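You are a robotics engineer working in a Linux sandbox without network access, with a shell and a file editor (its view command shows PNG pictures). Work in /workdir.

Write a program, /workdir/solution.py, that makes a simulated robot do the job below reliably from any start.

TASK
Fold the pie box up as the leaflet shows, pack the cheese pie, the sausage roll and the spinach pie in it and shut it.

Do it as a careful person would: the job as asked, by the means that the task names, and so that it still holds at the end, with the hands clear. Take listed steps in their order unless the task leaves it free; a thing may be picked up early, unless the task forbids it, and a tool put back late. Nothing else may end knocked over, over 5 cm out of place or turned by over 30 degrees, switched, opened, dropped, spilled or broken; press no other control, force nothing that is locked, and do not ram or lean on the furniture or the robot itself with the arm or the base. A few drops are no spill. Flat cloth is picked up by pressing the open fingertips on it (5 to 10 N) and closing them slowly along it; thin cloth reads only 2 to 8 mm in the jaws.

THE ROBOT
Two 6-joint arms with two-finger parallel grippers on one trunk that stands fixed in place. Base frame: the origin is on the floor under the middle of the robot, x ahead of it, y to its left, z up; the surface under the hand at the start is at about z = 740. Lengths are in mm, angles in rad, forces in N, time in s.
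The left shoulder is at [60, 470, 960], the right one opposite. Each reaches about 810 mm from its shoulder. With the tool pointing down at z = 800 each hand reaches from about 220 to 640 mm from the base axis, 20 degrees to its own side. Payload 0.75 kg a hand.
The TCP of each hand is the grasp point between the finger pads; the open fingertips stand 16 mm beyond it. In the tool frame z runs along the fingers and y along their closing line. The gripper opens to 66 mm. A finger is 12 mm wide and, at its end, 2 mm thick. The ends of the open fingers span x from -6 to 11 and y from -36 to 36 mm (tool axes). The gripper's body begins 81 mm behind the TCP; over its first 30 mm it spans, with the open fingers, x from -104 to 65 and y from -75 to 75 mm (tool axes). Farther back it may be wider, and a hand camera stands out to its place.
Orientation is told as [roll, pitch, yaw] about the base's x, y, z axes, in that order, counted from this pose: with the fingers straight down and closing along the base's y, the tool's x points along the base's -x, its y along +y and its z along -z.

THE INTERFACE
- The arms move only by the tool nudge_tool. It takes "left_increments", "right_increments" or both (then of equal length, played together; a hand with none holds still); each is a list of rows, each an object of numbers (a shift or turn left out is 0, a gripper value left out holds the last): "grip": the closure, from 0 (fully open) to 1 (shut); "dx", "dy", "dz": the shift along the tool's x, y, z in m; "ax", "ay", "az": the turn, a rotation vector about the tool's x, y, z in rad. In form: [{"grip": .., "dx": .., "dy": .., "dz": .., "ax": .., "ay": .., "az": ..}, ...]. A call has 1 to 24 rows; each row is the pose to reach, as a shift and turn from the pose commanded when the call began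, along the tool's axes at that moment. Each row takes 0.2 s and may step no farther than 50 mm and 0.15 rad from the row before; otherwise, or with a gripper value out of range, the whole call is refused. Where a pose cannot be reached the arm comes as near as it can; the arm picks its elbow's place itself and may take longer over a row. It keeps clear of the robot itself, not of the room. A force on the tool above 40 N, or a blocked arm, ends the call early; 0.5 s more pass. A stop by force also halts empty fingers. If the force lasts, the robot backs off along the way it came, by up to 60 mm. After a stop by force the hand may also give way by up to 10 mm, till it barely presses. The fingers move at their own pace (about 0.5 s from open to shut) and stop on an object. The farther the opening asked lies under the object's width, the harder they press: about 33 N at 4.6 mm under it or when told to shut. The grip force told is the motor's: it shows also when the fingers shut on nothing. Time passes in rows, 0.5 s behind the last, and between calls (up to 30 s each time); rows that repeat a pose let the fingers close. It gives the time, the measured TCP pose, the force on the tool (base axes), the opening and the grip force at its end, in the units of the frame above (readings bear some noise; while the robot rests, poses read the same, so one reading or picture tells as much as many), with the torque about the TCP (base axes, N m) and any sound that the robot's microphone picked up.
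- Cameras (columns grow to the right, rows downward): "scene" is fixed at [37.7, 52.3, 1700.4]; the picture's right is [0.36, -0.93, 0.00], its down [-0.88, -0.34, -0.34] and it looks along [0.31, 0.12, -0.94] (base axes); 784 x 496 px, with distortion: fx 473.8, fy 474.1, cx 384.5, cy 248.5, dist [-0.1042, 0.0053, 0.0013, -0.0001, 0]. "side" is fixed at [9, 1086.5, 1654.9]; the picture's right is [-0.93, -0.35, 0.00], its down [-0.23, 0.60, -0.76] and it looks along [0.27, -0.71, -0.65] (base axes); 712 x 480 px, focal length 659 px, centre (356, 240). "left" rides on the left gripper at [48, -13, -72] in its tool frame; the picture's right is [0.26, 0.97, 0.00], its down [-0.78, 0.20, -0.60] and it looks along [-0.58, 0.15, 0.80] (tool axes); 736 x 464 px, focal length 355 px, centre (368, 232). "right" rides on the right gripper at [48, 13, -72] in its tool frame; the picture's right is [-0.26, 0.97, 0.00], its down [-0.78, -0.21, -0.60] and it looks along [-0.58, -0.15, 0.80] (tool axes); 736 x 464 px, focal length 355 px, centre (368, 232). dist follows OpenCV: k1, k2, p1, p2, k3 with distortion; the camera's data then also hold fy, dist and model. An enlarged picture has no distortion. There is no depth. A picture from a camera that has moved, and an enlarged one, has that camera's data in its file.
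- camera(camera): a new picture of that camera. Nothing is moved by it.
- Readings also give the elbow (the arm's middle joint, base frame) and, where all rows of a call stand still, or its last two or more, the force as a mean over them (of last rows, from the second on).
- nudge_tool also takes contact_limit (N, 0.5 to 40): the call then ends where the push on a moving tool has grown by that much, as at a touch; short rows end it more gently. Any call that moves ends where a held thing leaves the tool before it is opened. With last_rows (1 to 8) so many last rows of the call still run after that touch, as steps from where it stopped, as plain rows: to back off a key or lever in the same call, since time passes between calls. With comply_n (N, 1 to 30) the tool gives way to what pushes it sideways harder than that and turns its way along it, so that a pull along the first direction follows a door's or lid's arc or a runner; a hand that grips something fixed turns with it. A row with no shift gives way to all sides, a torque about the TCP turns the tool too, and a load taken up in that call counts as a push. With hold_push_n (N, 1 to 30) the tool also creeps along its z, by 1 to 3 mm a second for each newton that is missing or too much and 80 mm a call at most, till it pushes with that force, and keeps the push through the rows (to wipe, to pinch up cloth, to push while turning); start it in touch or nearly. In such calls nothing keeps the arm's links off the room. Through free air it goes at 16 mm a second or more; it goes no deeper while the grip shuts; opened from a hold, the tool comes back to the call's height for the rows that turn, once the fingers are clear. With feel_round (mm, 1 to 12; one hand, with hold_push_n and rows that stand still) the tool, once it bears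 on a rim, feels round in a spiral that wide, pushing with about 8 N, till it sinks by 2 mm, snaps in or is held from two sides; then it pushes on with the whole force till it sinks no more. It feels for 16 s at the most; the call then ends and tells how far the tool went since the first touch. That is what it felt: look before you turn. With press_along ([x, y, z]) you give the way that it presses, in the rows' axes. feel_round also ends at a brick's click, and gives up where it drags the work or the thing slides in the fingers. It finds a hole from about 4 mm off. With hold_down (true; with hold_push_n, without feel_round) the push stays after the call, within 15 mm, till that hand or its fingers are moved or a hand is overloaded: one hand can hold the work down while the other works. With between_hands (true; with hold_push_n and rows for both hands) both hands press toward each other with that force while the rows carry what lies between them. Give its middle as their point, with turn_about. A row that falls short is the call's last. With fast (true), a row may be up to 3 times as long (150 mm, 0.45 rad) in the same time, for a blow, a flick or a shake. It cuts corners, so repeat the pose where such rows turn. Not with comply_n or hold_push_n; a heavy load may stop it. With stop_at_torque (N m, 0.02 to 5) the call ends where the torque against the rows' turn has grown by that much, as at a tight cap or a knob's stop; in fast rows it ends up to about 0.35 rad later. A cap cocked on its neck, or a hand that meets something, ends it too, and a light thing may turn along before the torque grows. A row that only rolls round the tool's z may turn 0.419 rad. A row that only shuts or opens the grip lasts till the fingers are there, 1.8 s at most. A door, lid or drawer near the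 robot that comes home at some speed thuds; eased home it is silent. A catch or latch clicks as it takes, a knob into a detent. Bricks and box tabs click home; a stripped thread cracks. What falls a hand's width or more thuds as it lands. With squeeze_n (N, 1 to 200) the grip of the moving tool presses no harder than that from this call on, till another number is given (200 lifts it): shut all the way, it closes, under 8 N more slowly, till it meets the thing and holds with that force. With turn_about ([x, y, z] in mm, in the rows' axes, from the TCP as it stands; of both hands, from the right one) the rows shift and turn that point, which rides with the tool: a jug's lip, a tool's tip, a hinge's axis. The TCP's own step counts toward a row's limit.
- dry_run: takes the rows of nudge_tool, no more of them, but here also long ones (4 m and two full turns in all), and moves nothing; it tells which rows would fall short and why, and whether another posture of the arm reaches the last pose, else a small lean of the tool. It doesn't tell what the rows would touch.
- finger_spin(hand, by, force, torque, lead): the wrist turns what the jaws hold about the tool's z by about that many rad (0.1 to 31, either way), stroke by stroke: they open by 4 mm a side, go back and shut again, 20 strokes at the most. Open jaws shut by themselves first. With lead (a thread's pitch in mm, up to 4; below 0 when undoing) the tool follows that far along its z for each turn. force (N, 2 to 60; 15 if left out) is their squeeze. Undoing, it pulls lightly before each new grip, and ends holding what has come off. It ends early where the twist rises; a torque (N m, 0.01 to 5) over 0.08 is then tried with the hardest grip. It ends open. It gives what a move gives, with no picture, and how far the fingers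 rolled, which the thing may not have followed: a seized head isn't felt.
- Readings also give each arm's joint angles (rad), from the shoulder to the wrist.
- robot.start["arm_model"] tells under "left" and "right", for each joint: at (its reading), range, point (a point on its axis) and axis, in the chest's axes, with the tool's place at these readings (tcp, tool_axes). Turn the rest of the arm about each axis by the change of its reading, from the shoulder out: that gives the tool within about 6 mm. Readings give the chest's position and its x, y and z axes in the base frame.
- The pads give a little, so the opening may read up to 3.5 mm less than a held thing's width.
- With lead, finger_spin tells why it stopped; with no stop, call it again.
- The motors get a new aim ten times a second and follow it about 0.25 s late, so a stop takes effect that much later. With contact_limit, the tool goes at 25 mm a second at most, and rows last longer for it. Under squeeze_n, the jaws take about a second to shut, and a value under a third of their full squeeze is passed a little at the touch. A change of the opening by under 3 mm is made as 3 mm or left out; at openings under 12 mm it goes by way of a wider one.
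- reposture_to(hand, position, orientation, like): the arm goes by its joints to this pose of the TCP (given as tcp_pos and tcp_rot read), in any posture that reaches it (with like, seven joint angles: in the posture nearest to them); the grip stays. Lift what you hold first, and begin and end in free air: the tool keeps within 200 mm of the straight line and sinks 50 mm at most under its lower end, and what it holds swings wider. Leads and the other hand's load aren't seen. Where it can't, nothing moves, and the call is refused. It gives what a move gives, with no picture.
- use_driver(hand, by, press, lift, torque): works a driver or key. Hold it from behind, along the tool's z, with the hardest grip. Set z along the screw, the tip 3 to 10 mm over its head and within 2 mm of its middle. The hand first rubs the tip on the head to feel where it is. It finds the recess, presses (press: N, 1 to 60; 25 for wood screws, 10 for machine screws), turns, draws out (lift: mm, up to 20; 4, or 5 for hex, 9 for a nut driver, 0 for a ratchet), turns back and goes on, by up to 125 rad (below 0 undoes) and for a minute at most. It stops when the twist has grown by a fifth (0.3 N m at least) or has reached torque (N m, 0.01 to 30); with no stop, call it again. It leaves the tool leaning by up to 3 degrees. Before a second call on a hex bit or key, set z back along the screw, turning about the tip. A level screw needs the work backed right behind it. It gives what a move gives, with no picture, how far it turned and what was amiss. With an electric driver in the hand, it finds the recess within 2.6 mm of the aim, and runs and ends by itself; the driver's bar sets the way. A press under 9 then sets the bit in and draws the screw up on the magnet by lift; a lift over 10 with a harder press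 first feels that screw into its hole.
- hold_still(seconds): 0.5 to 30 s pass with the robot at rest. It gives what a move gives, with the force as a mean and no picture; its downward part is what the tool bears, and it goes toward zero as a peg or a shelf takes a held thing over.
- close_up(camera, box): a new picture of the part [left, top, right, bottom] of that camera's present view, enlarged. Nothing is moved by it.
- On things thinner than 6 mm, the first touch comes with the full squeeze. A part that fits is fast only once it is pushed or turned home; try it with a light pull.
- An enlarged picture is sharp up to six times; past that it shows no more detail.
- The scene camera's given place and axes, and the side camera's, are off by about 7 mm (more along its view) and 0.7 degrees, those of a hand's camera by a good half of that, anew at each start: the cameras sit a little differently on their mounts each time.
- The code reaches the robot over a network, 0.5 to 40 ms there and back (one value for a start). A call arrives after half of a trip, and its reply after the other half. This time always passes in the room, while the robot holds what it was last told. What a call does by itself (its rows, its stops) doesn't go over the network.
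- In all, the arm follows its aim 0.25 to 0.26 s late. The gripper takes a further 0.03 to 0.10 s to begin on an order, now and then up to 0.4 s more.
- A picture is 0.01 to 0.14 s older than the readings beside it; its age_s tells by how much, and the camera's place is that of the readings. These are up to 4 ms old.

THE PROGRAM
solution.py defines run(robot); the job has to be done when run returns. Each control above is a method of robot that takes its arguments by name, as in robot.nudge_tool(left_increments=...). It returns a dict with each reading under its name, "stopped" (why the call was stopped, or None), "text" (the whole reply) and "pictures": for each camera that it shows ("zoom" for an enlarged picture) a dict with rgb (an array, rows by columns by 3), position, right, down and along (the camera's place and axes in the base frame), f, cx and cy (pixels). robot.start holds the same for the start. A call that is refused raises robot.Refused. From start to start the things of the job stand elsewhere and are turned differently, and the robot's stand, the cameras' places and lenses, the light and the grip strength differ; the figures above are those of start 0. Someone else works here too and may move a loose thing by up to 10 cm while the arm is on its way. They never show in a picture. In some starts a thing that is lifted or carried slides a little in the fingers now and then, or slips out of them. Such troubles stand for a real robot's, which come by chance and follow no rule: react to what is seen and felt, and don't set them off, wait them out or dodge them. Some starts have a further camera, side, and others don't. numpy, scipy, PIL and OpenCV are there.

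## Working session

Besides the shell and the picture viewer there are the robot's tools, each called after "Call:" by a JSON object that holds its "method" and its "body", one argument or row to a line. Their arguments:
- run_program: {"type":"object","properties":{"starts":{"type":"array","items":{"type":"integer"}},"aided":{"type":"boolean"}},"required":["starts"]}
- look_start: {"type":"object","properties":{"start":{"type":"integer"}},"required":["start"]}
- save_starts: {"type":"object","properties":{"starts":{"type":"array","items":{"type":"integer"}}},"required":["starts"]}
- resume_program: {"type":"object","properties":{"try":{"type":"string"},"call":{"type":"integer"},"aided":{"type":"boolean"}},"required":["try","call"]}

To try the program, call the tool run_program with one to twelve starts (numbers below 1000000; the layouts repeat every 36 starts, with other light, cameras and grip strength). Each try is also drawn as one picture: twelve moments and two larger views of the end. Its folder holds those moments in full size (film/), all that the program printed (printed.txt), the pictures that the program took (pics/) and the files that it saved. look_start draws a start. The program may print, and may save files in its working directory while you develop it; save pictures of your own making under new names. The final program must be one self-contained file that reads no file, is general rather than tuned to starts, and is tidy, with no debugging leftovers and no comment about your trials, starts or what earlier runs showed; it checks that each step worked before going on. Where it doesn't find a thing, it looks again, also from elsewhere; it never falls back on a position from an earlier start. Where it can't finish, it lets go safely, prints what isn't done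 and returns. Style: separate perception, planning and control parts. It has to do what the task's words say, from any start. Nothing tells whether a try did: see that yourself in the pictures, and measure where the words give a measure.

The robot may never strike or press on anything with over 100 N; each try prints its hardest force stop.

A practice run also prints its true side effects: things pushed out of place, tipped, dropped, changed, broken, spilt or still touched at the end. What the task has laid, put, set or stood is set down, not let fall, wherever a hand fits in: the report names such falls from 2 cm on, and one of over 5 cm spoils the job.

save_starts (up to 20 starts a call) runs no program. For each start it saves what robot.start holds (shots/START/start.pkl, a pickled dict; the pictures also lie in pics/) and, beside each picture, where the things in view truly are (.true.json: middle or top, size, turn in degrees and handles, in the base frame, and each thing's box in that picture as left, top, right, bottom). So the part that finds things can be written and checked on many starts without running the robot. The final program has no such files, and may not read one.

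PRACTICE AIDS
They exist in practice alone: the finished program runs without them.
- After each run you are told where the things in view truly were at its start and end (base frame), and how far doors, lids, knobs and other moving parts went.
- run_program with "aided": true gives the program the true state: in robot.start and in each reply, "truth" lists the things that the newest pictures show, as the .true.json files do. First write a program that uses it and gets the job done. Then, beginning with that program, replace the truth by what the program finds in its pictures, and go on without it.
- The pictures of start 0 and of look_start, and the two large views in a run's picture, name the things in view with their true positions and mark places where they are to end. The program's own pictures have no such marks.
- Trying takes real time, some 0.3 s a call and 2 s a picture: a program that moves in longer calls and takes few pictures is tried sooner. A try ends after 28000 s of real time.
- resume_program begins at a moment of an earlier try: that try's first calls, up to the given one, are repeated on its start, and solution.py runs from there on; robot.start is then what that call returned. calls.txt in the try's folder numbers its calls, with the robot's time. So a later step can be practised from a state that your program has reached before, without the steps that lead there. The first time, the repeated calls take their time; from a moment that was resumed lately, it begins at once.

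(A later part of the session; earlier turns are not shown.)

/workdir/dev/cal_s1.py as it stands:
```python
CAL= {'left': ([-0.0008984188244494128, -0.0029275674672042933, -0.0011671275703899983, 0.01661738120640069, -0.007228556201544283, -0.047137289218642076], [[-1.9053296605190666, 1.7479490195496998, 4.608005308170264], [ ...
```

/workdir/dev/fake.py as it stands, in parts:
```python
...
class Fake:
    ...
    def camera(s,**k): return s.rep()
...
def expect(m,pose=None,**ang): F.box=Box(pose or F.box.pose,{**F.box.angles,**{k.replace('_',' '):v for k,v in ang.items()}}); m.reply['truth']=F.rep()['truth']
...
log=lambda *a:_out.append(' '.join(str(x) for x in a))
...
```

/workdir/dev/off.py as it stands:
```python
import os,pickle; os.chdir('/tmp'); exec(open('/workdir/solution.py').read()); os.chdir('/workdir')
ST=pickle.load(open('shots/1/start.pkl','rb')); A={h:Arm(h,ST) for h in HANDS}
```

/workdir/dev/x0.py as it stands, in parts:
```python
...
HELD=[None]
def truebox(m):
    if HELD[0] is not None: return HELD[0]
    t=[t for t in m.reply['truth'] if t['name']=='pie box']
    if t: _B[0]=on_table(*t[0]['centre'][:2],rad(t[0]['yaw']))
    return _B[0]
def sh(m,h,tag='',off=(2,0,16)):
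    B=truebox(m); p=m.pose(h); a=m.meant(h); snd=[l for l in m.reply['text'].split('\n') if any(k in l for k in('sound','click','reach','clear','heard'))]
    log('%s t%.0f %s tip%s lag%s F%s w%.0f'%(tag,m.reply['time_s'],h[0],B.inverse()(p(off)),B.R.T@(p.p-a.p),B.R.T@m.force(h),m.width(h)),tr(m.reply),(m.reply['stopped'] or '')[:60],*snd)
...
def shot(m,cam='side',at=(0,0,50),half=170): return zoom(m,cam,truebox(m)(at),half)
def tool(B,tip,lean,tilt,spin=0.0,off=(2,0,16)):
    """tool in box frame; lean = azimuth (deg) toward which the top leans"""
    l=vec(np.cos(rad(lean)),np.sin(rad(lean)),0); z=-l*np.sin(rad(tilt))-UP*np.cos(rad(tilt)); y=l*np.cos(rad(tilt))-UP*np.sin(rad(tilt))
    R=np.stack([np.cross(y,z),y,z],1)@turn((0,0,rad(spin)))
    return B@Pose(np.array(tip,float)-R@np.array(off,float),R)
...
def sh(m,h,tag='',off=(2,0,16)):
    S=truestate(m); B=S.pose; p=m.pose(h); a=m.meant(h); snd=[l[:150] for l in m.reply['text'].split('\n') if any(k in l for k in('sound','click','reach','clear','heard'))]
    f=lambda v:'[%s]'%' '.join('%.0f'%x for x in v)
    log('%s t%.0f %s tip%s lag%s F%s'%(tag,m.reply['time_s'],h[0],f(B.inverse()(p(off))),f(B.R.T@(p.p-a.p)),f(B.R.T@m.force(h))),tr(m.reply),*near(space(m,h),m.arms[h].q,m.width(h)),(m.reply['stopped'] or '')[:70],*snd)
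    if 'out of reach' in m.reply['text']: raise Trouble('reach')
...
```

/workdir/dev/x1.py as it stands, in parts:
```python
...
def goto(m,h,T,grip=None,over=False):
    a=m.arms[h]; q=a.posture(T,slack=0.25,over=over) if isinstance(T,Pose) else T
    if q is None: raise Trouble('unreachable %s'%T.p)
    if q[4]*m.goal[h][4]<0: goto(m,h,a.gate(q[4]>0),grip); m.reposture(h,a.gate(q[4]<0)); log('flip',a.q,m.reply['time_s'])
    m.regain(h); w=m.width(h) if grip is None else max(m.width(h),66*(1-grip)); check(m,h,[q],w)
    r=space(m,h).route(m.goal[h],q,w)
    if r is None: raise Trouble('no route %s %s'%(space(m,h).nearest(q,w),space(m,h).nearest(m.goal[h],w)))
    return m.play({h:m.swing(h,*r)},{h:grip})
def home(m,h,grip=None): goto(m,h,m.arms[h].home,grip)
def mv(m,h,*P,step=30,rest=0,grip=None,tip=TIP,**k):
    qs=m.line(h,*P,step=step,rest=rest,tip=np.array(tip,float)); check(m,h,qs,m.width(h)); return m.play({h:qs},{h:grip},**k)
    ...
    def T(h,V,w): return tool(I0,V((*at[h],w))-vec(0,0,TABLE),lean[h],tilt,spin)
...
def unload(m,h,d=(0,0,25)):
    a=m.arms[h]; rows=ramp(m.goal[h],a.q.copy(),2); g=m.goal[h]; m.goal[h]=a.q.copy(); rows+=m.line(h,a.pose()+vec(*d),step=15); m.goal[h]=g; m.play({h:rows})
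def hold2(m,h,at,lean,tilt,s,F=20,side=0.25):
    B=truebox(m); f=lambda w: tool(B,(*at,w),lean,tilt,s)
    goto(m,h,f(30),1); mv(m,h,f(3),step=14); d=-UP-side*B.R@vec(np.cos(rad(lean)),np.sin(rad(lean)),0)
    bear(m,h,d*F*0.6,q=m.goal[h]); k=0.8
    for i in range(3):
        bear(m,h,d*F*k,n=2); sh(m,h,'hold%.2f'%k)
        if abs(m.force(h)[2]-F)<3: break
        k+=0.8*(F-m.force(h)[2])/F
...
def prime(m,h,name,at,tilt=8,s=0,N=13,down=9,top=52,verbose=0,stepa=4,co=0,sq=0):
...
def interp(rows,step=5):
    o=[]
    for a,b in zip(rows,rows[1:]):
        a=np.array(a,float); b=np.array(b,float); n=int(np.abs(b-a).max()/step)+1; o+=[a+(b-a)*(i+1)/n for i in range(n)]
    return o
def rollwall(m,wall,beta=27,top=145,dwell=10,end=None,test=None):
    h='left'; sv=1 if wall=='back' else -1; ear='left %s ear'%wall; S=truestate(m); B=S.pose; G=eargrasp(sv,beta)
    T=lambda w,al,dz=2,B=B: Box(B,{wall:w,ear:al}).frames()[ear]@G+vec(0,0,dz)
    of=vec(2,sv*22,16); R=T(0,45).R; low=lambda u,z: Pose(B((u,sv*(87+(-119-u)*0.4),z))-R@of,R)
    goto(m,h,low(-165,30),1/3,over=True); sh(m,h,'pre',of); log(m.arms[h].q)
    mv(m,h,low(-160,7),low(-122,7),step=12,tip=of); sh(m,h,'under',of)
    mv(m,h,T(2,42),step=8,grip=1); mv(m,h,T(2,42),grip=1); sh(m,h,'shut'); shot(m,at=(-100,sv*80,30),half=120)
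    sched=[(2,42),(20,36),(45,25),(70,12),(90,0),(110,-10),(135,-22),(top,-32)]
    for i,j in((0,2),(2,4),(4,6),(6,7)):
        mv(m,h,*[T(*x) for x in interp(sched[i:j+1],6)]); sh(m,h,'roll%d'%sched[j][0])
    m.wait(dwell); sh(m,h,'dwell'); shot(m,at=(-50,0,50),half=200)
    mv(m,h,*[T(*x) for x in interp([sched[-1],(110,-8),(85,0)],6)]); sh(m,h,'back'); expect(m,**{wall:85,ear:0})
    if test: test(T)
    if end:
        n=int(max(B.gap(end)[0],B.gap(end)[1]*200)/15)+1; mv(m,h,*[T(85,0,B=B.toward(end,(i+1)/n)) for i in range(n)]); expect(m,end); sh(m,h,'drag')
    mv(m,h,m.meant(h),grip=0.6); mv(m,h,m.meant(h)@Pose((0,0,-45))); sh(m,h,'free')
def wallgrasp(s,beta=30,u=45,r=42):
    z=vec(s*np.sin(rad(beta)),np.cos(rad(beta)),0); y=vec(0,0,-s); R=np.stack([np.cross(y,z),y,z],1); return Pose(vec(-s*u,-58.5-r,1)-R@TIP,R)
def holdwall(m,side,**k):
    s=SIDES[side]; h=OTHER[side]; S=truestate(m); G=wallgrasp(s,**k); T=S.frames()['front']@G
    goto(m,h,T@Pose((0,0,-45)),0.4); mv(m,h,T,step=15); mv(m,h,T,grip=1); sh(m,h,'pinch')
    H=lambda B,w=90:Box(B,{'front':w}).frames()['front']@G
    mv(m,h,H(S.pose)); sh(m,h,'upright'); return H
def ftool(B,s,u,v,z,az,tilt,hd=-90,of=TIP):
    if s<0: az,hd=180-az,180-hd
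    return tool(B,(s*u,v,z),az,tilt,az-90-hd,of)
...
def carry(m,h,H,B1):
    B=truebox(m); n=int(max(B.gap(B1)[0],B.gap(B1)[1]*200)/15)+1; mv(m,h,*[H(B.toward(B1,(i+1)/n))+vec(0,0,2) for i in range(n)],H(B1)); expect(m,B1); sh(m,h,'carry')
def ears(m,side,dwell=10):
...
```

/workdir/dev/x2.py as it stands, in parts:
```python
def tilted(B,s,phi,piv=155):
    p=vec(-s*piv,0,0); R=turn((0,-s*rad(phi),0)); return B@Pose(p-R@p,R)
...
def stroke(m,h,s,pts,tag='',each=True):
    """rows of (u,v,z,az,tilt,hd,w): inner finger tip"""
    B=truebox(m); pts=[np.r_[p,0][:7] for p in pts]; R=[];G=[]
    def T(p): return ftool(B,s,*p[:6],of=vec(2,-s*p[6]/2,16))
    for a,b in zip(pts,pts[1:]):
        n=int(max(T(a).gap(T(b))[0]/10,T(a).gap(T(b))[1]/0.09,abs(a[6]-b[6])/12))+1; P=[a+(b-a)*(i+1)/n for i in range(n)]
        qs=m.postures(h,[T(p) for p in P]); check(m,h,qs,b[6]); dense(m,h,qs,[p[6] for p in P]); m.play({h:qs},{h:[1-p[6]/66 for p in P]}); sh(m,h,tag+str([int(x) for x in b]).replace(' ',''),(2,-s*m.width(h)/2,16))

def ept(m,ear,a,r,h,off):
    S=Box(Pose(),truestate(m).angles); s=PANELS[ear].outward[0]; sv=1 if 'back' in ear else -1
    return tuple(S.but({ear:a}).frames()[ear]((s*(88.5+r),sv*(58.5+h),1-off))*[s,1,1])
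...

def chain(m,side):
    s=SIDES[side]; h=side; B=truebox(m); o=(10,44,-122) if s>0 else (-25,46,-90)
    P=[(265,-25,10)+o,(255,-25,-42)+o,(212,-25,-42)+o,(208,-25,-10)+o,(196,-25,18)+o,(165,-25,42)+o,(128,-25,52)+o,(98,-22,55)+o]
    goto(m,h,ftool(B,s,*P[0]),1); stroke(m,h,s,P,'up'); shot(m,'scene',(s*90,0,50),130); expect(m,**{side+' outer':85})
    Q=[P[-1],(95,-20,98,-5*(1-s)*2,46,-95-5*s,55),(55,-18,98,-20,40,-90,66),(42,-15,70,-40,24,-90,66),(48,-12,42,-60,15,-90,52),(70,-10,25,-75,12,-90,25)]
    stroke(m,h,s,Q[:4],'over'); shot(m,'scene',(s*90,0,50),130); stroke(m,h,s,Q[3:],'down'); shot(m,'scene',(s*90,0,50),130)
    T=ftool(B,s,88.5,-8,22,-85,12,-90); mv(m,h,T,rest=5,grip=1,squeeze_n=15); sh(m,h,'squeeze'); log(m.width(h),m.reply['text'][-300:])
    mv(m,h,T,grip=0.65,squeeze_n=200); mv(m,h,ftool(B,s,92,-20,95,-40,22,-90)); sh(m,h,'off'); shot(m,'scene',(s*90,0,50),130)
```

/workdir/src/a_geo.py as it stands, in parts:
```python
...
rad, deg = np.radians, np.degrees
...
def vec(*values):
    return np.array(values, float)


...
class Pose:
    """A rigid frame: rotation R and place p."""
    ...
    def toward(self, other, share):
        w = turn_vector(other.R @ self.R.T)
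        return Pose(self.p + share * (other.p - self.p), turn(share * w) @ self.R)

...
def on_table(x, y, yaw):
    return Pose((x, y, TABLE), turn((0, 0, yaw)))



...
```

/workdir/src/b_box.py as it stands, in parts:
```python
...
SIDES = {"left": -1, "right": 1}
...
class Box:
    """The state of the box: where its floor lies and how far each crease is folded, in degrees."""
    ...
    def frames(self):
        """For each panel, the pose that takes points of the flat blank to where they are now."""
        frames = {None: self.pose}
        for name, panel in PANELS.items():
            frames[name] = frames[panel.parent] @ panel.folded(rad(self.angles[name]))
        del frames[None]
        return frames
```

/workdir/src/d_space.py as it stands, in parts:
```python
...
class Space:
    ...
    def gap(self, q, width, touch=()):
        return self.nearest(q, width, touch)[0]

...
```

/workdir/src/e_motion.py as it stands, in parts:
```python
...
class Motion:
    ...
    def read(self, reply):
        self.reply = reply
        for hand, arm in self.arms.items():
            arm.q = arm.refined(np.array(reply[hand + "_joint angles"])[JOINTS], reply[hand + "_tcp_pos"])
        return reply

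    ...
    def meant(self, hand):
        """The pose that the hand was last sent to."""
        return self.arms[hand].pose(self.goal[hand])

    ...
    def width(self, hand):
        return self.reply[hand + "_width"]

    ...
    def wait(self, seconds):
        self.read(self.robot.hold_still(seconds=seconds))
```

```bash
cd /workdir && python3 - <<'E'
s=open('dev/x1.py').read()
a=s.index("    mv(m,h,*[T(*x) for x in interp([sched[-1],(110,-8),(85,0)],6)])"); b=s.index("def wallgrasp")
s=s[:a]+'''    mv(m,h,*[T(*x) for x in interp([sched[-1],(110,-8),(97,0)],6)]); sh(m,h,'back'); expect(m,**{wall:85,ear:0})
    mv(m,h,m.meant(h),rest=2,grip=0.6); sh(m,h,'loose'); B=truebox(m); T=lambda w,al,dz=2,B=B: Box(B,{wall:w,ear:al}).frames()[ear]@G+vec(0,0,dz)
    if end:
        mv(m,h,T(90,0,0)); mv(m,h,T(90,0,0),grip=1)
        n=int(max(B.gap(end)[0],B.gap(end)[1]*200)/15)+1; mv(m,h,*[T(90,0,B=B.toward(end,(i+1)/n)) for i in range(n)]); expect(m,end); sh(m,h,'drag')
        mv(m,h,m.meant(h),grip=0.6)
    mv(m,h,m.meant(h)@Pose((0,0,-45))); sh(m,h,'free')
'''+s[b:]
s=s.replace("(top,-32)]","(top,-22-(top-135)*0.5)]")
open('dev/x1.py','w').write(s)
E
cat > dev/e15.py <<'E'
def go(m):
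    hold2(m,'right',(115,88),0,32,0,F=22)
    prime(m,'left','left back ear',85,N=9,down=9,co=0.35,stepa=5,top=60,tilt=7); expect(m,left_back_ear=22)
    unload(m,'right',(0,-20,50)); home(m,'right')
    rollwall(m,'back',top=160,end=on_table(420,200,rad(-108)))
    goto(m,'left',tool(truebox(m),(-155,-85,60),180,7,0),0); m.robot.camera(camera='scene')
    hold2(m,'right',(115,-88),0,32,180,F=22)
    prime(m,'left','left front ear',-85,N=9,down=9,co=0.35,stepa=5,top=60,tilt=7); expect(m,left_front_ear=22)
    unload(m,'right',(0,-20,50)); home(m,'right')
    rollwall(m,'front',top=152,end=on_table(350,200,rad(-105)))
    home(m,'left'); m.robot.camera(camera='scene'); m.wait(1); sh(m,'left')
E
./mk dev/cal_s1.py dev/x1.py dev/x2.py dev/e15.py && N=4 python3 dev/fake.py
```

```text
drag t141 l tip[-120 -59 33] lag[-1 -0 2] F[0 0 0] box(350,200,-1,-105) BW=85 FW=85 left_front_ear/-finger:-1 
free t142 l tip[-162 -56 55] lag[-3 3 3] F[0 0 0] box(350,200,-1,-105) BW=85 FW=85 
flip [ 0.1 -0.3  2.  -1.2  0.3  0.6] 146.6
 t151 l tip[-235 -85 278] lag[1 1 4] F[0 0 0] box(350,200,-1,-105) BW=85 FW=85 
```

Call:
{"method": "resume_program", "body": {
  "try": "runs/016_start1",
  "call": 31,
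  "aided": true
}}

```text
start 1: the program ran to its end; ended at 234 s after 82 calls; force stops 0; side effects: none; picture: runs/048_start1/film.png
truly, at the start (base frame, mm): pie box middle [371.0, 172.0, 741.0], turned -96.0 degrees; cheese pie middle [526.0, -306.0, 754.0], turned 54.0 degrees; pie box inside top [375.0, 171.0, 742.0], turned -96.0 degrees; sausage roll middle [455.0, -255.0, 755.0], turned 54.0 degrees; spinach pie middle [383.0, -203.0, 754.0], turned 54.0 degrees; pastry tray middle [455.0, -255.0, 744.0], turned 54.0 degrees; pie box front wall middle [281.0, 181.0, 741.0], turned to 0.0 degrees (shut 90.0, open 0.0); pie box right front ear middle [271.0, 67.0, 741.0], turned to -0.0 degrees (shut 90.0, open 0.0); pie box right outer wall middle [359.0, 49.0, 741.0], turned to -0.0 degrees (shut 90.0, open 0.0); pie box right wall top middle [356.0, 15.0, 741.0], turned to 0.0 degrees (shut 90.0, open 0.0); pie box back wall middle [461.0, 163.0, 741.0], turned to -0.0 degrees (shut 90.0, open 0.0); pie box right back ear middle [448.0, 49.0, 741.0], turned to 0.0 degrees (shut 90.0, open 0.0); pie box right inner wall middle [352.0, -18.0, 741.0], turned to 0.0 degrees (shut 90.0, open 0.0); pie box left front ear middle [294.0, 294.0, 741.0], turned to -0.0 degrees (shut 90.0, open 0.0); pie box left outer wall middle [383.0, 294.0, 741.0], turned to -0.0 degrees (shut 90.0, open 0.0); pie box left back ear middle [471.0, 277.0, 741.0], turned to 0.0 degrees (shut 90.0, open 0.0)
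truly, at the end (base frame, mm): pie box middle [349.0, 200.0, 741.0], turned -104.0 degrees; cheese pie middle [526.0, -306.0, 754.0], turned 54.0 degrees; pie box inside top [353.0, 199.0, 742.0], turned -104.0 degrees; sausage roll middle [455.0, -255.0, 755.0], turned 54.0 degrees; spinach pie middle [383.0, -203.0, 754.0], turned 54.0 degrees; pie box left lid wing middle [455.0, 283.0, 861.0], turned to 0.4 degrees (shut 90.0, open 0.0); pie box left front ear middle [319.0, 326.0, 771.0], turned to 0.8 degrees (shut 90.0, open 0.0); pie box left inner wall middle [395.0, 385.0, 742.0], turned to 0.8 degrees (shut 90.0, open 0.0); pie box tuck flap middle [445.0, 176.0, 945.0], turned to -0.0 degrees (shut 90.0, open 0.0); pie box left wall top middle [387.0, 353.0, 741.0], turned to 0.8 degrees (shut 90.0, open 0.0); pie box left outer wall middle [379.0, 319.0, 741.0], turned to 0.3 degrees (shut 90.0, open 0.0); pie box left back ear middle [441.0, 295.0, 770.0], turned to -4.9 degrees (shut 90.0, open 0.0); pie box lid middle [429.0, 180.0, 860.0], turned to -0.1 degrees (shut 90.0, open 0.0); pie box front wall middle [291.0, 215.0, 773.0], turned to 87.2 degrees (shut 90.0, open 0.0); pastry tray middle [455.0, -255.0, 744.0], turned 54.0 degrees; pie box back wall middle [412.0, 184.0, 772.0], turned to 78.7 degrees (shut 90.0, open 0.0)
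truly, parts that move: pie box front wall turns from 90 (shut) to 0 (open) degrees: 0 at the start, 0 to 146.9 on the way, 87.2 at the end; pie box right front ear turns from 90 (shut) to 0 (open) degrees: -0 at the start, -19.4 to 0.7 on the way, -7.1 at the end; pie box right outer wall turns from 90 (shut) to 0 (open) degrees: -0 at the start, -0 to 0.4 on the way, -0 at the end; pie box right wall top turns from 90 (shut) to 0 (open) degrees: 0 at the start, -0.2 to 0 on the way, -0.1 at the end; pie box back wall turns from 90 (shut) to 0 (open) degrees: -0 at the start, -0 to 148.3 on the way, 78.7 at the end; pie box right back ear turns from 90 (shut) to 0 (open) degrees: 0 at the start, -21.9 to 0.3 on the way, -8.5 at the end; pie box right inner wall turns from 90 (shut) to 0 (open) degrees: 0 at the start, -0.3 to 0 on the way, -0.3 at the end; pie box left front ear turns from 90 (shut) to 0 (open) degrees: -0 at the start, -28.1 to 53.4 on the way, 0.8 at the end
```

```bash
cd /workdir && W=170 ./lg 70; tail -2 $(ls -d runs/0* | tail -1)/calls.txt | cut -c1-200
```

```text
runs/048_start1
hold0.80 t85 r tip[115 86 5] lag[-8 20 34] F[2 1 21] box(371,173,0,-95) 
down t90.8 ang 0.0  r8.6 side3.6 n0.8  F r-1 side6 n8 w65.9 g0 tilt7 [371. 173.] 
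slid t92.5 ang 0.0  r8.7 side3.7 n0.4  F r14 side-7 n16 w65.9 g0 tilt7 [371. 173.] 
edge t93.8 ang 0.0  r-1.7 side1.2 n0.7  F r9 side0 n9 w65.9 g0 tilt8 [371. 173.] 
up t97.2 ang 57.2  r-1.4 side0.4 n2.3  F r10 side-3 n-3 w65.9 g0 tilt-13 [371. 173.] 
off t98.5 ang 24.9  r10.8 side0.4 n45.5  F r-5 side5 n-1 w65.9 g0 tilt-13 [371. 173.] 
flip [ 0.1 -0.3  2.  -1.2 -0.3  0.6] 111.0
pre t116 l tip[-165 106 29] lag[0 0 -0] F[0 -4 2] box(371,173,0,-95) LBE=24 
[ 0.1  1.   1.1 -2.5 -1.6  2.8]
under t118 l tip[-122 89 7] lag[-0 1 -0] F[-0 8 -3] box(371,173,0,-95) LBE=24 left_back_ear/+finger:1 
shut t120 l tip[-110 87 25] lag[1 -0 0] F[0 5 -1] box(370,173,0,-95) LBE=42 left_back_ear/+finger:0 
roll45 t123 l tip[-114 71 32] lag[0 0 -0] F[1 4 -2] box(370,175,0,-95) BW=43 LBE=25 left_back_ear/+finger:0 
roll90 t125 l tip[-118 58 33] lag[0 0 1] F[1 -4 3] box(368,176,1,-97) TILT1 BW=88 left_back_ear/-finger:0 
roll135 t128 l tip[-116 47 30] lag[0 0 -1] F[-1 3 -1] box(371,174,0,-95) BW=134 LBE=-21 left_back_ear/-finger:0 
roll160 t129 l tip[-115 44 33] lag[-0 3 4] F[1 5 3] box(366,173,2,-96) TILT2 BW=146 LBE=-28 RBE=-7 left_back_ear/-finger:-1 
dwell t140 l tip[-115 43 34] lag[1 1 5] F[0 2 2] box(359,175,7,-99) TILT4 BW=148 LBE=-32 RBE=-21 left_back_ear/-finger:0 
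back t142 l tip[-121 53 33] lag[1 2 2] F[0 -0 4] box(361,178,25,-102) TILT10 BW=98 LBE=5 LT=6 RBE=-8 left_back_ear/-finger:0 left_inner/camera:0 
loose t144 l tip[-119 53 32] lag[1 2 1] F[1 -1 2] box(361,180,0,-102) BW=87 RBE=-8 left_back_ear/+finger:2 
drag t147 l tip[-119 63 30] lag[1 0 -1] F[2 -5 2] box(424,192,2,-103) TILT1 BW=88 LBE=-4 RBE=-8 left_back_ear/-finger:0 
free t150 l tip[-162 65 48] lag[-2 -2 -4] F[-0 -0 -2] box(424,192,0,-103) BW=85 LBE=-4 
flip [ 0.1 -0.3  2.  -1.2  0.3  0.6] 155.0
hold0.80 t166 r tip[117 -91 5] lag[-15 9 31] F[5 1 20] box(426,194,0,-103) LBE=-4 RBE=-8 
down t169.1 ang 1.1  r10.0 side0.2 n-0.7  F r1 side1 n9 w65.5 g0 tilt7 [426. 194.] 
slid t170.8 ang 1.1  r9.9 side0.5 n-0.9  F r16 side-7 n18 w65.9 g1 tilt7 [426. 194.] 
edge t172.1 ang 1.1  r9.7 side0.5 n-0.9  F r11 side-3 n13 w65.9 g1 tilt7 [426. 194.] 
up t175.5 ang 53.4  r-0.8 side-2.4 n-0.8  F r6 side-3 n-1 w65.9 g0 tilt-14 [426. 194.] 
off t176.8 ang 23.2  r12.3 side-3.5 n42.2  F r-2 side4 n-1 w65.9 g0 tilt-14 [426. 194.] 
flip [ 0.1 -0.3  2.  -1.2 -0.3  0.6] 188.0
pre t192 l tip[-165 -105 30] lag[-0 1 -0] F[-0 1 2] box(426,194,0,-103) BW=85 LBE=-4 LFE=23 
[-0.2  0.4  2.5 -1.6 -0.9 -1.6]
under t194 l tip[-121 -91 6] lag[1 -3 -1] F[-0 -2 2] box(426,194,0,-103) BW=85 LBE=-4 LFE=23 left_front_ear/-finger:0 
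shut t195 l tip[-110 -90 25] lag[3 -2 1] F[1 -2 2] box(429,193,1,-102) TILT1 BW=82 LBE=-4 LFE=41 left_front_ear/-finger:0 
roll45 t198 l tip[-113 -74 34] lag[2 0 2] F[1 -3 4] box(431,194,0,-103) BW=81 FW=43 LBE=-4 LFE=24 left_front_ear/-finger:0 
roll90 t200 l tip[-117 -59 36] lag[2 2 4] F[1 -2 6] box(431,194,0,-102) BW=81 FW=88 LBE=-4 left_front_ear/-finger:0 
roll135 t202 l tip[-115 -42 34] lag[-1 2 3] F[0 -0 -0] box(426,197,0,-102) BW=81 FW=134 LBE=-4 LFE=-21 left_front_ear/+finger:0 
roll152 t203 l tip[-114 -39 34] lag[2 1 4] F[2 -3 5] box(430,194,1,-101) TILT1 BW=80 FW=145 LBE=-4 LFE=-28 RFE=-6 left_front_ear/+finger:0 left_wing/housing:0 
dwell t214 l tip[-114 -38 32] lag[2 0 2] F[0 -2 3] box(436,195,1,-97) TILT1 BW=80 FW=146 LBE=-4 LFE=-27 RFE=-19 left_front_ear/+finger:0 left_wing/housing:-6 
back t217 l tip[-120 -51 36] lag[2 -1 5] F[2 -6 11] box(432,194,15,-98) TILT6 BW=80 FW=98 LBE=-4 LT=5 RFE=-7 left_front_ear/-finger:0 left_inner/camera:4 
loose t219 l tip[-119 -53 37] lag[2 -1 5] F[0 -0 0] box(431,195,0,-99) BW=79 FW=87 LBE=-4 RFE=-7 left_front_ear/-finger:3 
drag t222 l tip[-119 -57 30] lag[1 -1 -1] F[-1 3 0] box(349,200,1,-104) TILT1 BW=78 FW=89 LBE=-4 RFE=-7 left_front_ear/-finger:0 
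free t224 l tip[-159 -57 51] lag[1 -2 -1] F[1 -2 -2] box(349,200,0,-104) BW=78 FW=87 LBE=-4 RFE=-7 
flip [ 0.1 -0.3  2.  -1.2  0.3  0.6] 229.4
 t234 l tip[-235 -76 278] lag[-1 3 5] F[-0 1 1] box(349,200,0,-104) BW=78 FW=87 LBE=-4 
112 232.6 s camera
113 234.1 s hold_still
```

```bash
cd /workdir
python3 - <<'E'
s=open('dev/x2.py').read()
s=s[:s.index('def chain')]+'''def raise_chain(m,side):
    s=SIDES[side]; h=side; B=truebox(m); o=(10,44,-122) if s>0 else (-25,46,-90)
    P=[(265,-25,10)+o,(255,-25,-42)+o,(208,-25,-45)+o,(204,-25,-10)+o,(194,-25,18)+o,(160,-25,38)+o,(128,-25,48)+o,(98,-22,52)+o]
    goto(m,h,ftool(B,s,*P[0]),1); stroke(m,h,s,P,'up'); m.wait(3); expect(m,**{side+' outer':50})
    stroke(m,h,s,[P[-1],(165,-25,45)+o,(215,-25,60)+o],'away')
def letgo(m,h,d=45):
    mv(m,h,m.meant(h),rest=1,grip=0.55); mv(m,h,m.meant(h)@Pose((0,0,-d))); HELD[0]=None; sh(m,h,'letgo')
def square(m):
    h='left'; s=-1; B=truebox(m); e='left back ear'; o=(-22,52,-100,30)
    P=[ept(m,e,0,85,60,26)+o,ept(m,e,0,42,35,24)+o,ept(m,e,0,42,34,3)+o,(124,48,36)+o]
    goto(m,h,ftool(B,s,*P[0][:6],of=vec(2,-s*15,16)),1-30/66); stroke(m,h,s,P,'sq'); expect(m,back=86,left_back_ear=10); stroke(m,h,s,[P[-1],(135,72,36)+o,(175,70,65)+o])
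def roll(m,side,F=20):
    s=SIDES[side]; h=side; B=truebox(m); o=(0,44,-100)
    P=[(205,-20,50)+o,(160,-20,40)+o,(128,-20,48)+o,(98,-18,55)+o]
    goto(m,h,ftool(B,s,*P[0]),1); stroke(m,h,s,P,'up'); expect(m,**{side+' outer':85})
    Q=[P[-1],(95,-15,98,-10,42,-95,55),(55,-12,98,-35,36,-90,66),(42,-8,70,-55,30,-90,66),(48,-5,42,-70,27,-90,52),(70,-2,25,-82,25,-90,25)]
    stroke(m,h,s,Q[:4],'over'); shot(m,'scene',(s*90,0,50),130); stroke(m,h,s,Q[3:],'down'); shot(m,'scene',(s*90,0,50),130)
    T=ftool(B,s,88.5,-2,24,-90,24,-90); mv(m,h,T,rest=6,grip=1,squeeze_n=F); sh(m,h,'squeeze'); log(m.width(h),m.reply['text'][:300])
    mv(m,h,T,rest=1,grip=0.65,squeeze_n=200); sh(m,h,'open'); mv(m,h,ftool(B,s,92,-25,100,-70,28,-90)); sh(m,h,'off'); shot(m,'scene',(s*90,0,50),130)
'''
open('dev/x2.py','w').write(s)
E
cat > dev/e16.py <<'E'
def go(m):
    H=holdwall(m,'right',u=35,beta=25); expect(m,front=90); B=on_table(385,150,rad(-102)); carry(m,'left',H,tilted(truebox(m),1,10,140),tilted(B,1,18,140)); ears(m,'right')
    goto(m,'right',ftool(truebox(m),1,270,-20,40,10,44,-122)); carry(m,'left',H,tilted(on_table(370,130,rad(-92)),1,16,140)); raise_chain(m,'right'); home(m,'right')
    B=on_table(368,160,rad(-82)); carry(m,'left',H,tilted(B,1,5,140),B); expect(m,B); letgo(m,'left'); m.robot.camera(camera='scene'); square(m)
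    holdwall(m,'right',u=35,beta=22); expect(m,front=90); roll(m,'right'); m.robot.camera(camera='scene'); m.wait(1); sh(m,'right')
E
./mk dev/cal_s1.py dev/x1.py dev/x2.py dev/e16.py && N=60 python3 dev/fake.py 349 200 -104 front=87 back=78 | grep -v '^[bf]e' | cut -c1-150 | tail -42
```

```text
pinch t6 l tip[-35 -62 40] lag[1 -1 -3] F[0 0 0] box(349,200,-1,-104) BW=78 FW=87 front/-finger:0 
upright t7 l tip[-36 -57 41] lag[-1 1 -2] F[0 0 0] box(349,200,-1,-104) BW=78 FW=87 front/+finger:-2 
carry t9 l tip[-34 -58 41] lag[1 1 -2] F[0 0 0] box(349,200,-1,-104) BW=78 FW=90 front/+finger:0 
    near right wing:10 mg 0.28
dwell t30 r tip[64 42 19] lag[-1 2 -8] F[0 0 0] box(349,200,-1,-104) BW=78 FW=90 floor/+finger:2 right_front_ear/housing:3 
[80,8,62,-28,50,-100,30] t31 r tip[83 6 68] lag[2 -2 6] F[0 0 0] box(349,200,-1,-104) BW=78 FW=90 
[125,-15,85,-15,46,-95,0] t33 r tip[129 -14 89] lag[4 1 4] F[0 0 0] box(349,200,-1,-104) BW=78 FW=90 
[140,-82,85,0,42,-95,0] t35 r tip[143 -85 89] lag[3 -3 4] F[0 0 0] box(349,200,-1,-104) BW=78 FW=90 
dwell t50 r tip[54 -31 23] lag[-1 1 -7] F[0 0 0] box(349,200,-1,-104) BW=78 FW=90 RBE=85 right_front_ear/+knuckle:5 
[78,-18,50,0,46,-95,0] t51 r tip[80 -20 57] lag[2 -2 7] F[0 0 0] box(349,200,-1,-104) BW=78 FW=90 RBE=85 
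[130,-25,80,-10,44,-95,0] t53 r tip[133 -27 85] lag[3 -2 5] F[0 0 0] box(349,200,-1,-104) BW=78 FW=90 RBE=85 
carry t56 l tip[-35 -60 44] lag[0 -2 1] F[0 0 0] box(349,200,-1,-104) BW=78 FW=90 RBE=85 RFE=85 front/-finger:0 
up[255,-25,-42,10,44,-122,0] t58 r tip[257 -27 -49] lag[1 -1 -7] F[0 0 0] box(349,200,-1,-104) BW=78 FW=90 RBE=85 RFE=85 
up[208,-25,-45,10,44,-122,0] t60 r tip[206 -25 -48] lag[-2 -0 -3] F[0 0 0] box(349,200,-1,-104) BW=78 FW=90 RBE=85 RFE=85 right_inner/-finger:-5 
up[204,-25,-10,10,44,-122,0] t61 r tip[203 -24 -2] lag[-1 1 8] F[0 0 0] box(349,200,-1,-104) BW=78 FW=90 RBE=85 RFE=85 right_inner/+finger:0 
up[194,-25,18,10,44,-122,0] t62 r tip[193 -25 26] lag[-1 0 8] F[0 0 0] box(349,200,-1,-104) BW=78 FW=90 RBE=85 RFE=85 
up[160,-25,38,10,44,-122,0] t63 r tip[158 -26 33] lag[-2 -1 -4] F[0 0 0] box(349,200,-1,-104) BW=78 FW=90 RBE=85 RFE=85 
up[128,-25,48,10,44,-122,0] t65 r tip[126 -27 43] lag[-2 -1 -5] F[0 0 0] box(349,200,-1,-104) BW=78 FW=90 RBE=85 RFE=85 
up[98,-22,52,10,44,-122,0] t66 r tip[96 -24 46] lag[-2 -2 -6] F[0 0 0] box(349,200,-1,-104) BW=78 FW=90 RBE=85 RFE=85 right_front_ear/-finger:0 
away[165,-25,45,10,44,-122,0] t71 r tip[167 -24 49] lag[3 1 4] F[0 0 0] box(349,200,-1,-104) BW=78 FW=90 RBE=85 RFE=85 RO=50 right_inner/-finger:0 
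away[215,-25,60,10,44,-122,0] t73 r tip[218 -25 63] lag[3 -0 3] F[0 0 0] box(349,200,-1,-104) BW=78 FW=90 RBE=85 RFE=85 RO=50 
carry t79 l tip[-34 -58 41] lag[2 0 -2] F[0 0 0] box(349,200,-1,-104) BW=78 FW=90 RBE=85 RFE=85 RO=50 front/+finger:0 
letgo t81 l tip[-56 -59 85] lag[-2 -1 1] F[0 0 0] box(368,160,-1,-82) BW=78 FW=90 RBE=85 RFE=85 RO=50 
sq[130,89,30,-22,52,-100,30] t87 l tip[-130 90 27] lag[1 1 -3] F[0 0 0] box(368,160,-1,-82) BW=78 FW=90 RBE=85 RFE=85 RO=50 left_back_ear/+finger:-1 
sq[130,68,33,-22,52,-100,30] t88 l tip[-129 67 36] lag[1 -2 2] F[0 0 0] box(368,160,-1,-82) BW=78 FW=90 RBE=85 RFE=85 RO=50 left_back_ear/+finger:-3 
sq[124,48,36,-22,52,-100,30] t89 l tip[-123 46 38] lag[1 -2 2] F[0 0 0] box(368,160,-1,-82) BW=78 FW=90 RBE=85 RFE=85 RO=50 
[135,72,36,-22,52,-100,30] t90 l tip[-136 74 33] lag[-1 1 -3] F[0 0 0] box(368,160,-1,-82) BW=86 FW=90 LBE=10 RBE=85 RFE=85 RO=50 left_back_ear/+finge
[175,70,65,-22,52,-100,30] t92 l tip[-176 69 67] lag[-1 -1 2] F[0 0 0] box(368,160,-1,-82) BW=86 FW=90 LBE=10 RBE=85 RFE=85 RO=50 
pinch t98 l tip[-33 -58 41] lag[2 0 -2] F[0 0 0] box(368,160,-1,-82) BW=86 FW=90 LBE=10 RBE=85 RFE=85 RO=50 front/+finger:0 
upright t99 l tip[-33 -58 41] lag[2 0 -2] F[0 0 0] box(368,160,-1,-82) BW=86 FW=90 LBE=10 RBE=85 RFE=85 RO=50 front/+finger:0 
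TROUBLE the right hand cannot reach [375. -48. 800.]
```

```bash
cd /workdir && sed -i 's/B=truebox(m); o=(0,44,-100)/B=truebox(m); o=(5,32,-100)/; s/(95,-15,98,-10,42,-95,55),(55,-12,98,-35,36,-90,66)/(95,-15,98,-10,33,-95,55),(55,-12,98,-35,32,-90,66)/' dev/x2.py
./mk dev/cal_s1.py dev/x1.py dev/x2.py dev/e16.py && N=22 python3 dev/fake.py 349 200 -104 front=87 back=78 | sed 's/lag.*RFE=85//' | cut -c1-150
```

```text
sq[130,89,30,-22,52,-100,30] t87 l tip[-130 90 27]  RO=50 left_back_ear/+finger:-1 
sq[130,68,33,-22,52,-100,30] t88 l tip[-129 67 36]  RO=50 left_back_ear/+finger:-3 
sq[124,48,36,-22,52,-100,30] t89 l tip[-123 46 38]  RO=50 
[135,72,36,-22,52,-100,30] t90 l tip[-136 74 33]  RO=50 left_back_ear/+finger:2 
[175,70,65,-22,52,-100,30] t92 l tip[-176 69 67]  RO=50 
pinch t98 l tip[-33 -58 41]  RO=50 front/+finger:0 
upright t99 l tip[-33 -58 41]  RO=50 front/+finger:0 
    near mg 0.12
up[160,-20,40,5,32,-100,0] t107 r tip[159 -21 34]  RO=50 right_inner/-knuckle:-11 
up[128,-20,48,5,32,-100,0] t108 r tip[127 -22 42]  RO=50 right_outer/-finger:0 right_top/-finger:0 right_inner/+knuckle:-13 
up[98,-18,55,5,32,-100,0] t109 r tip[98 -20 48]  RO=50 right_front_ear/-finger:2 right_inner/camera:0 
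over[95,-15,98,-10,33,-95,55] t111 r tip[94 -17 103]  RO=85 right_inner/-finger:-6 
over[55,-12,98,-35,32,-90,66] t112 r tip[54 -14 91]  RO=85 
over[42,-8,70,-55,30,-90,66] t113 r tip[42 -10 63]  RO=85 right_inner/rail:-2 
down[48,-5,42,-70,27,-90,52] t114 r tip[48 -7 35]  RO=85 front/-knuckle:5 right_front_ear/+finger:5 right_back_ear/+finger:5 
    near mg 0.13
down[70,-2,25,-82,25,-90,25] t115 r tip[70 -4 18]  RO=85 front/-knuckle:0 right_front_ear/+finger:0 right_back_ear/+finger:3 r
squeeze t117 r tip[89 -4 17]  RO=85 front/-knuckle:0 right_front_ear/+finger:-2 right_back_ear/+finger:3 right_outer/+knuckle:
0.0 
open t118 r tip[89 -4 17]  RO=85 front/-knuckle:0 right_back_ear/+finger:5 right_outer/+knuckle:2 right_top/+knuckle:2 right_i
off t119 r tip[91 -27 106]  RO=85 right_inner/+finger:1 
 t120 r tip[91 -27 106]  RO=85 right_inner/+finger:1 
```

```bash
cd /workdir && python3 - <<'E'
s=open('dev/x2.py').read()
s=s.replace("o=(5,32,-100)","o=(0,33,-98,50)").replace("P=[(205,-20,50)+o,(160,-20,40)+o,(128,-20,48)+o,(98,-18,55)+o]\n    goto(m,h,ftool(B,s,*P[0]),1)","P=[(195,-18,80)+o,(160,-18,78)+o,(125,-18,84)+o]\n    goto(m,h,ftool(B,s,*P[0][:6],of=vec(2,-s*25,16)),1-50/66)").replace("(95,-15,98,-10,33,-95,55)","(92,-15,95,-10,33,-95,55)").replace("(48,-5,42,-70,27,-90,52),(70,-2,25,-82,25,-90,25)","(48,-2,42,-70,26,-90,52),(70,2,25,-82,23,-90,25)").replace("88.5,-2,24,-90,24","88.5,2,24,-90,23")
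open('dev/x2.py','w').write(s)
E
./mk dev/cal_s1.py dev/x1.py dev/x2.py dev/e16.py && N=2 python3 dev/fake.py 349 200 -104 front=87 back=78 | sed 's/lag.*RFE=85//' | cut -c1-150
```

```text
off t117 r tip[91 -26 106]  RO=85 right_inner/+finger:1 
 t118 r tip[91 -26 106]  RO=85 right_inner/+finger:1 
```

Call:
{"method": "resume_program", "body": {
  "try": "runs/048_start1",
  "call": 113,
  "aided": true
}}

```text
start 1: the program ran to its end; ended at 329 s after 53 calls; force stops 0; side effects: pie box left back ear is still touched; picture: runs/049_start1/film.png
truly, at the start (base frame, mm): pie box middle [371.0, 172.0, 741.0], turned -96.0 degrees; cheese pie middle [526.0, -306.0, 754.0], turned 54.0 degrees; pie box inside top [375.0, 171.0, 742.0], turned -96.0 degrees; sausage roll middle [455.0, -255.0, 755.0], turned 54.0 degrees; spinach pie middle [383.0, -203.0, 754.0], turned 54.0 degrees; pastry tray middle [455.0, -255.0, 744.0], turned 54.0 degrees; pie box front wall middle [281.0, 181.0, 741.0], turned to 0.0 degrees (shut 90.0, open 0.0); pie box right front ear middle [271.0, 67.0, 741.0], turned to -0.0 degrees (shut 90.0, open 0.0); pie box right outer wall middle [359.0, 49.0, 741.0], turned to -0.0 degrees (shut 90.0, open 0.0); pie box right wall top middle [356.0, 15.0, 741.0], turned to 0.0 degrees (shut 90.0, open 0.0); pie box back wall middle [461.0, 163.0, 741.0], turned to -0.0 degrees (shut 90.0, open 0.0); pie box right back ear middle [448.0, 49.0, 741.0], turned to 0.0 degrees (shut 90.0, open 0.0); pie box right inner wall middle [352.0, -18.0, 741.0], turned to 0.0 degrees (shut 90.0, open 0.0); pie box left front ear middle [294.0, 294.0, 741.0], turned to -0.0 degrees (shut 90.0, open 0.0); pie box left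 outer wall middle [383.0, 294.0, 741.0], turned to -0.0 degrees (shut 90.0, open 0.0); pie box left back ear middle [471.0, 277.0, 741.0], turned to 0.0 degrees (shut 90.0, open 0.0)
truly, at the end (base frame, mm): pie box middle [357.0, 141.0, 741.0], turned -72.0 degrees; cheese pie middle [526.0, -306.0, 754.0], turned 54.0 degrees; pie box inside top [360.0, 143.0, 742.0], turned -72.0 degrees; sausage roll middle [455.0, -255.0, 755.0], turned 54.0 degrees; spinach pie middle [383.0, -203.0, 754.0], turned 54.0 degrees; pie box left back ear middle [385.0, 271.0, 770.0], turned to 0.6 degrees (shut 90.0, open 0.0); pie box left wall top middle [307.0, 291.0, 741.0], turned to 0.9 degrees (shut 90.0, open 0.0); pie box left outer wall middle [318.0, 258.0, 741.0], turned to 0.0 degrees (shut 90.0, open 0.0); pie box left lid wing middle [414.0, 273.0, 858.0], turned to 0.4 degrees (shut 90.0, open 0.0); pie box left inner wall middle [297.0, 323.0, 742.0], turned to 1.0 degrees (shut 90.0, open 0.0); pie box left front ear middle [264.0, 232.0, 771.0], turned to 0.9 degrees (shut 90.0, open 0.0); pie box back wall middle [421.0, 163.0, 772.0], turned to 72.2 degrees (shut 90.0, open 0.0); pie box lid middle [447.0, 171.0, 857.0], turned to -0.0 degrees (shut 90.0, open 0.0); pie box front wall middle [300.0, 123.0, 773.0], turned to 87.4 degrees (shut 90.0, open 0.0); pie box tuck flap middle [472.0, 180.0, 939.0], turned to -0.0 degrees (shut 90.0, open 0.0); pie box right back ear middle [426.0, 70.0, 778.0], turned to 86.8 degrees (shut 90.0, open 0.0)
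truly, parts that move: pie box front wall turns from 90 (shut) to 0 (open) degrees: 0 at the start, 0 to 146.9 on the way, 87.4 at the end; pie box right front ear turns from 90 (shut) to 0 (open) degrees: -0 at the start, -19.4 to 148 on the way, 87.5 at the end; pie box right outer wall turns from 90 (shut) to 0 (open) degrees: -0 at the start, -4.8 to 55.6 on the way, 27.7 at the end; pie box right wall top turns from 90 (shut) to 0 (open) degrees: 0 at the start, -2.8 to 101.6 on the way, 56.5 at the end; pie box back wall turns from 90 (shut) to 0 (open) degrees: -0 at the start, -0 to 148.3 on the way, 72.2 at the end; pie box right back ear turns from 90 (shut) to 0 (open) degrees: 0 at the start, -21.9 to 146.8 on the way, 86.8 at the end; pie box right inner wall turns from 90 (shut) to 0 (open) degrees: 0 at the start, -2.9 to 15 on the way, 3.3 at the end; pie box left front ear turns from 90 (shut) to 0 (open) degrees: -0 at the start, -28.1 to 53.4 on the way, 0.9 at the end
```

```bash
cd /workdir && W=200 ./lg 70 | grep -v '^fe' ; tail -1 $(ls -d runs/0* | tail -1)/calls.txt | cut -c1-200
```

```text
runs/049_start1
pinch t241 l tip[-38 -61 41] lag[-3 -1 -2] F[-2 -2 3] box(348,200,0,-104) BW=78 FW=87 LBE=-4 RFE=-7 front/-finger:0 
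upright t242 l tip[-38 -59 42] lag[-1 -3 -1] F[-0 -3 1] box(346,199,1,-104) TILT1 BW=78 FW=89 LBE=-4 RFE=-7 front/+finger:0 
carry t244 l tip[-37 -60 42] lag[-2 -1 -1] F[0 -4 3] box(386,159,43,-101) TILT17 BW=78 FW=90 LBE=-4 LI=5 LT=9 RFE=-7 front/-finger:0 
be[130,88,30,-22,52,-100,30] t252 r tip[133 92 29] lag[3 3 -1] F[5 -3 -1] box(387,158,42,-101) TILT16 BW=79 FW=89 LBE=-4 LT=8 RBE=-7 right_back_ear/-finger:-1 
be[130,68,33,-22,52,-100,30] t253 r tip[132 71 35] lag[2 2 1] F[-6 3 1] box(387,158,42,-102) TILT16 BW=87 FW=89 LT=8 RBE=6 RFE=-7 right_back_ear/-finger:-1 
be[124,43,37,-22,52,-100,30] t254 r tip[126 47 37] lag[1 3 -0] F[-5 3 0] box(387,158,42,-102) TILT16 BW=95 FW=90 RBE=26 RFE=-7 right_back_ear/-finger:-1 
    near right wing:10 mg 0.26
be[105,27,40,-22,52,-100,30] t255 r tip[109 32 38] lag[3 5 -2] F[8 -1 -0] box(387,158,42,-101) TILT16 BW=94 FW=89 LT=7 RBE=61 RFE=-7 RO=-4 right_back_ear/-finger:0 
    near right wing:5 mg 0.33
be[76,25,40,-28,50,-100,30] t256 r tip[80 25 38] lag[3 -0 -2] F[7 -1 -2] box(387,158,42,-101) TILT16 BW=85 FW=89 LT=7 RBE=111 RFE=-7 right_back_ear/-finger:2 
    near right wing:0 mg 0.25
be[54,40,37,-28,50,-100,30] t257 r tip[56 39 36] lag[1 -1 -2] F[8 -3 -2] box(387,157,42,-101) TILT16 BW=71 FW=89 RBE=146 RFE=-7 right_back_ear/-finger:1 
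dwell t266 r tip[65 40 25] lag[0 -0 -1] F[6 -3 -2] box(388,157,42,-101) TILT16 BW=70 FW=89 RBE=146 RFE=-7 right_back_ear/-finger:0 
[80,8,62,-28,50,-100,30] t267 r tip[79 9 62] lag[-1 1 0] F[-8 3 1] box(388,157,42,-102) TILT16 BW=70 FW=89 LT=7 RBE=87 RFE=-7 
[125,-15,85,-15,46,-95,0] t269 r tip[125 -16 85] lag[-0 -1 -0] F[-7 1 2] box(387,157,42,-102) TILT16 BW=70 FW=89 LT=7 RBE=87 RFE=-7 
[140,-82,85,0,42,-95,0] t271 r tip[139 -81 86] lag[-1 1 1] F[-7 1 2] box(387,156,42,-102) TILT16 BW=70 FW=89 LBE=-4 LT=7 RBE=87 RFE=-7 
dwell t286 r tip[56 -30 31] lag[1 2 1] F[5 -2 -1] box(387,156,41,-102) TILT16 BW=70 FW=89 LBE=-4 LT=7 RBE=87 RFE=147 right_front_ear/-finger:0 
[78,-18,50,0,46,-95,0] t288 r tip[78 -17 53] lag[-0 1 3] F[-8 4 2] box(387,156,41,-102) TILT16 BW=70 FW=89 LT=7 RBE=87 RFE=113 right_front_ear/-finger:1 
[130,-25,80,-10,44,-95,0] t290 r tip[130 -24 81] lag[-0 1 1] F[-5 2 1] box(387,156,41,-102) TILT16 BW=70 FW=89 LT=7 RBE=87 RFE=87 
carry t293 l tip[-36 -59 42] lag[-1 -1 -1] F[1 4 -4] box(370,135,37,-92) TILT14 BW=70 FW=88 LBE=-4 LI=5 LT=6 RFE=87 front/+finger:0 
up[255,-25,-42,10,44,-122,0] t296 r tip[254 -25 -40] lag[-1 -0 2] F[-0 1 1] box(369,135,37,-92) TILT14 BW=70 FW=88 LBE=-4 LI=5 LT=6 RFE=87 
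up[208,-25,-45,10,44,-122,0] t297 r tip[215 -20 -49] lag[7 4 -4] F[10 -3 -1] box(371,140,35,-91) TILT13 BW=70 FW=89 LBE=-4 LI=5 LT=6 RFE=87 right_inner/-finger:0 
up[204,-25,-10,10,44,-122,0] t298 r tip[209 -19 -11] lag[5 6 -0] F[3 -0 -2] box(372,141,34,-91) TILT13 BW=70 FW=89 LBE=-4 LT=5 RBE=87 RFE=87 RI=12 RT=12 right_inner/-finger:0 
up[194,-25,18,10,44,-122,0] t300 r tip[198 -21 18] lag[4 4 -0] F[2 0 -2] box(370,140,34,-91) TILT13 BW=70 FW=89 LBE=-4 LT=5 RBE=87 RFE=87 RI=14 RO=11 RT=19 right_inner/-finger:1 
up[160,-25,38,10,44,-122,0] t301 r tip[164 -23 36] lag[4 2 -2] F[6 -4 -1] box(370,139,34,-91) TILT13 BW=70 FW=88 LBE=-4 LT=5 RBE=87 RFE=87 RI=15 RO=12 RT=52 right_inner/-finger:0 
up[128,-25,48,10,44,-122,0] t302 r tip[131 -23 46] lag[3 2 -2] F[6 -4 -1] box(370,139,35,-91) TILT13 BW=70 FW=88 LT=5 RBE=87 RFE=87 RI=13 RO=26 RT=90 right_inner/+finger:1 
up[98,-22,52,10,44,-122,0] t304 r tip[100 -20 53] lag[2 2 0] F[7 -3 -1] box(370,140,31,-91) TILT11 BW=72 FW=86 LT=4 RBE=115 RFE=88 RI=8 RO=54 RT=101 right_outer/+finger:3 right_top/+finger:0 right_inn
away[165,-25,45,10,44,-122,0] t309 r tip[162 -24 48] lag[-3 1 3] F[-6 4 0] box(368,139,30,-91) TILT11 BW=71 FW=86 LT=4 RBE=87 RFE=87 RO=27 RT=56 
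away[215,-25,60,10,44,-122,0] t311 r tip[214 -27 61] lag[-1 -2 1] F[-5 3 2] box(368,139,31,-91) TILT11 BW=71 FW=86 LBE=-4 LT=4 RBE=87 RFE=87 RO=27 RT=56 
carry t318 l tip[-36 -57 44] lag[-1 1 1] F[-4 -2 3] box(369,160,2,-82) TILT2 BW=72 FW=90 LBE=-4 RBE=86 RFE=87 front/+finger:0 
letgo t320 l tip[-54 -62 83] lag[1 -1 -1] F[3 2 -2] box(370,159,0,-82) BW=72 FW=87 LBE=-4 RBE=86 RFE=87 
sq[130,92,26,-22,52,-100,30] t326 l tip[-132 94 27] lag[-1 0 1] F[-1 -2 2] box(369,158,0,-82) BW=72 FW=87 RBE=86 left_back_ear/+finger:-2 
sq[130,71,32,-22,52,-100,30] t328 l tip[-130 89 32] lag[-0 1 -0] F[0 2 -4] box(364,153,0,-78) BW=72 FW=87 RBE=86 left_back_ear/+finger:-2 
sq[124,48,36,-22,52,-100,30] t329 l tip[-127 86 35] lag[-0 -0 -1] F[-0 3 -3] box(357,141,0,-72) BW=72 FW=87 RBE=86 left_back_ear/+finger:-3 
TROUBLE the left hand cannot reach [358. 297. 774.]
166 328.7 s nudge_tool
```

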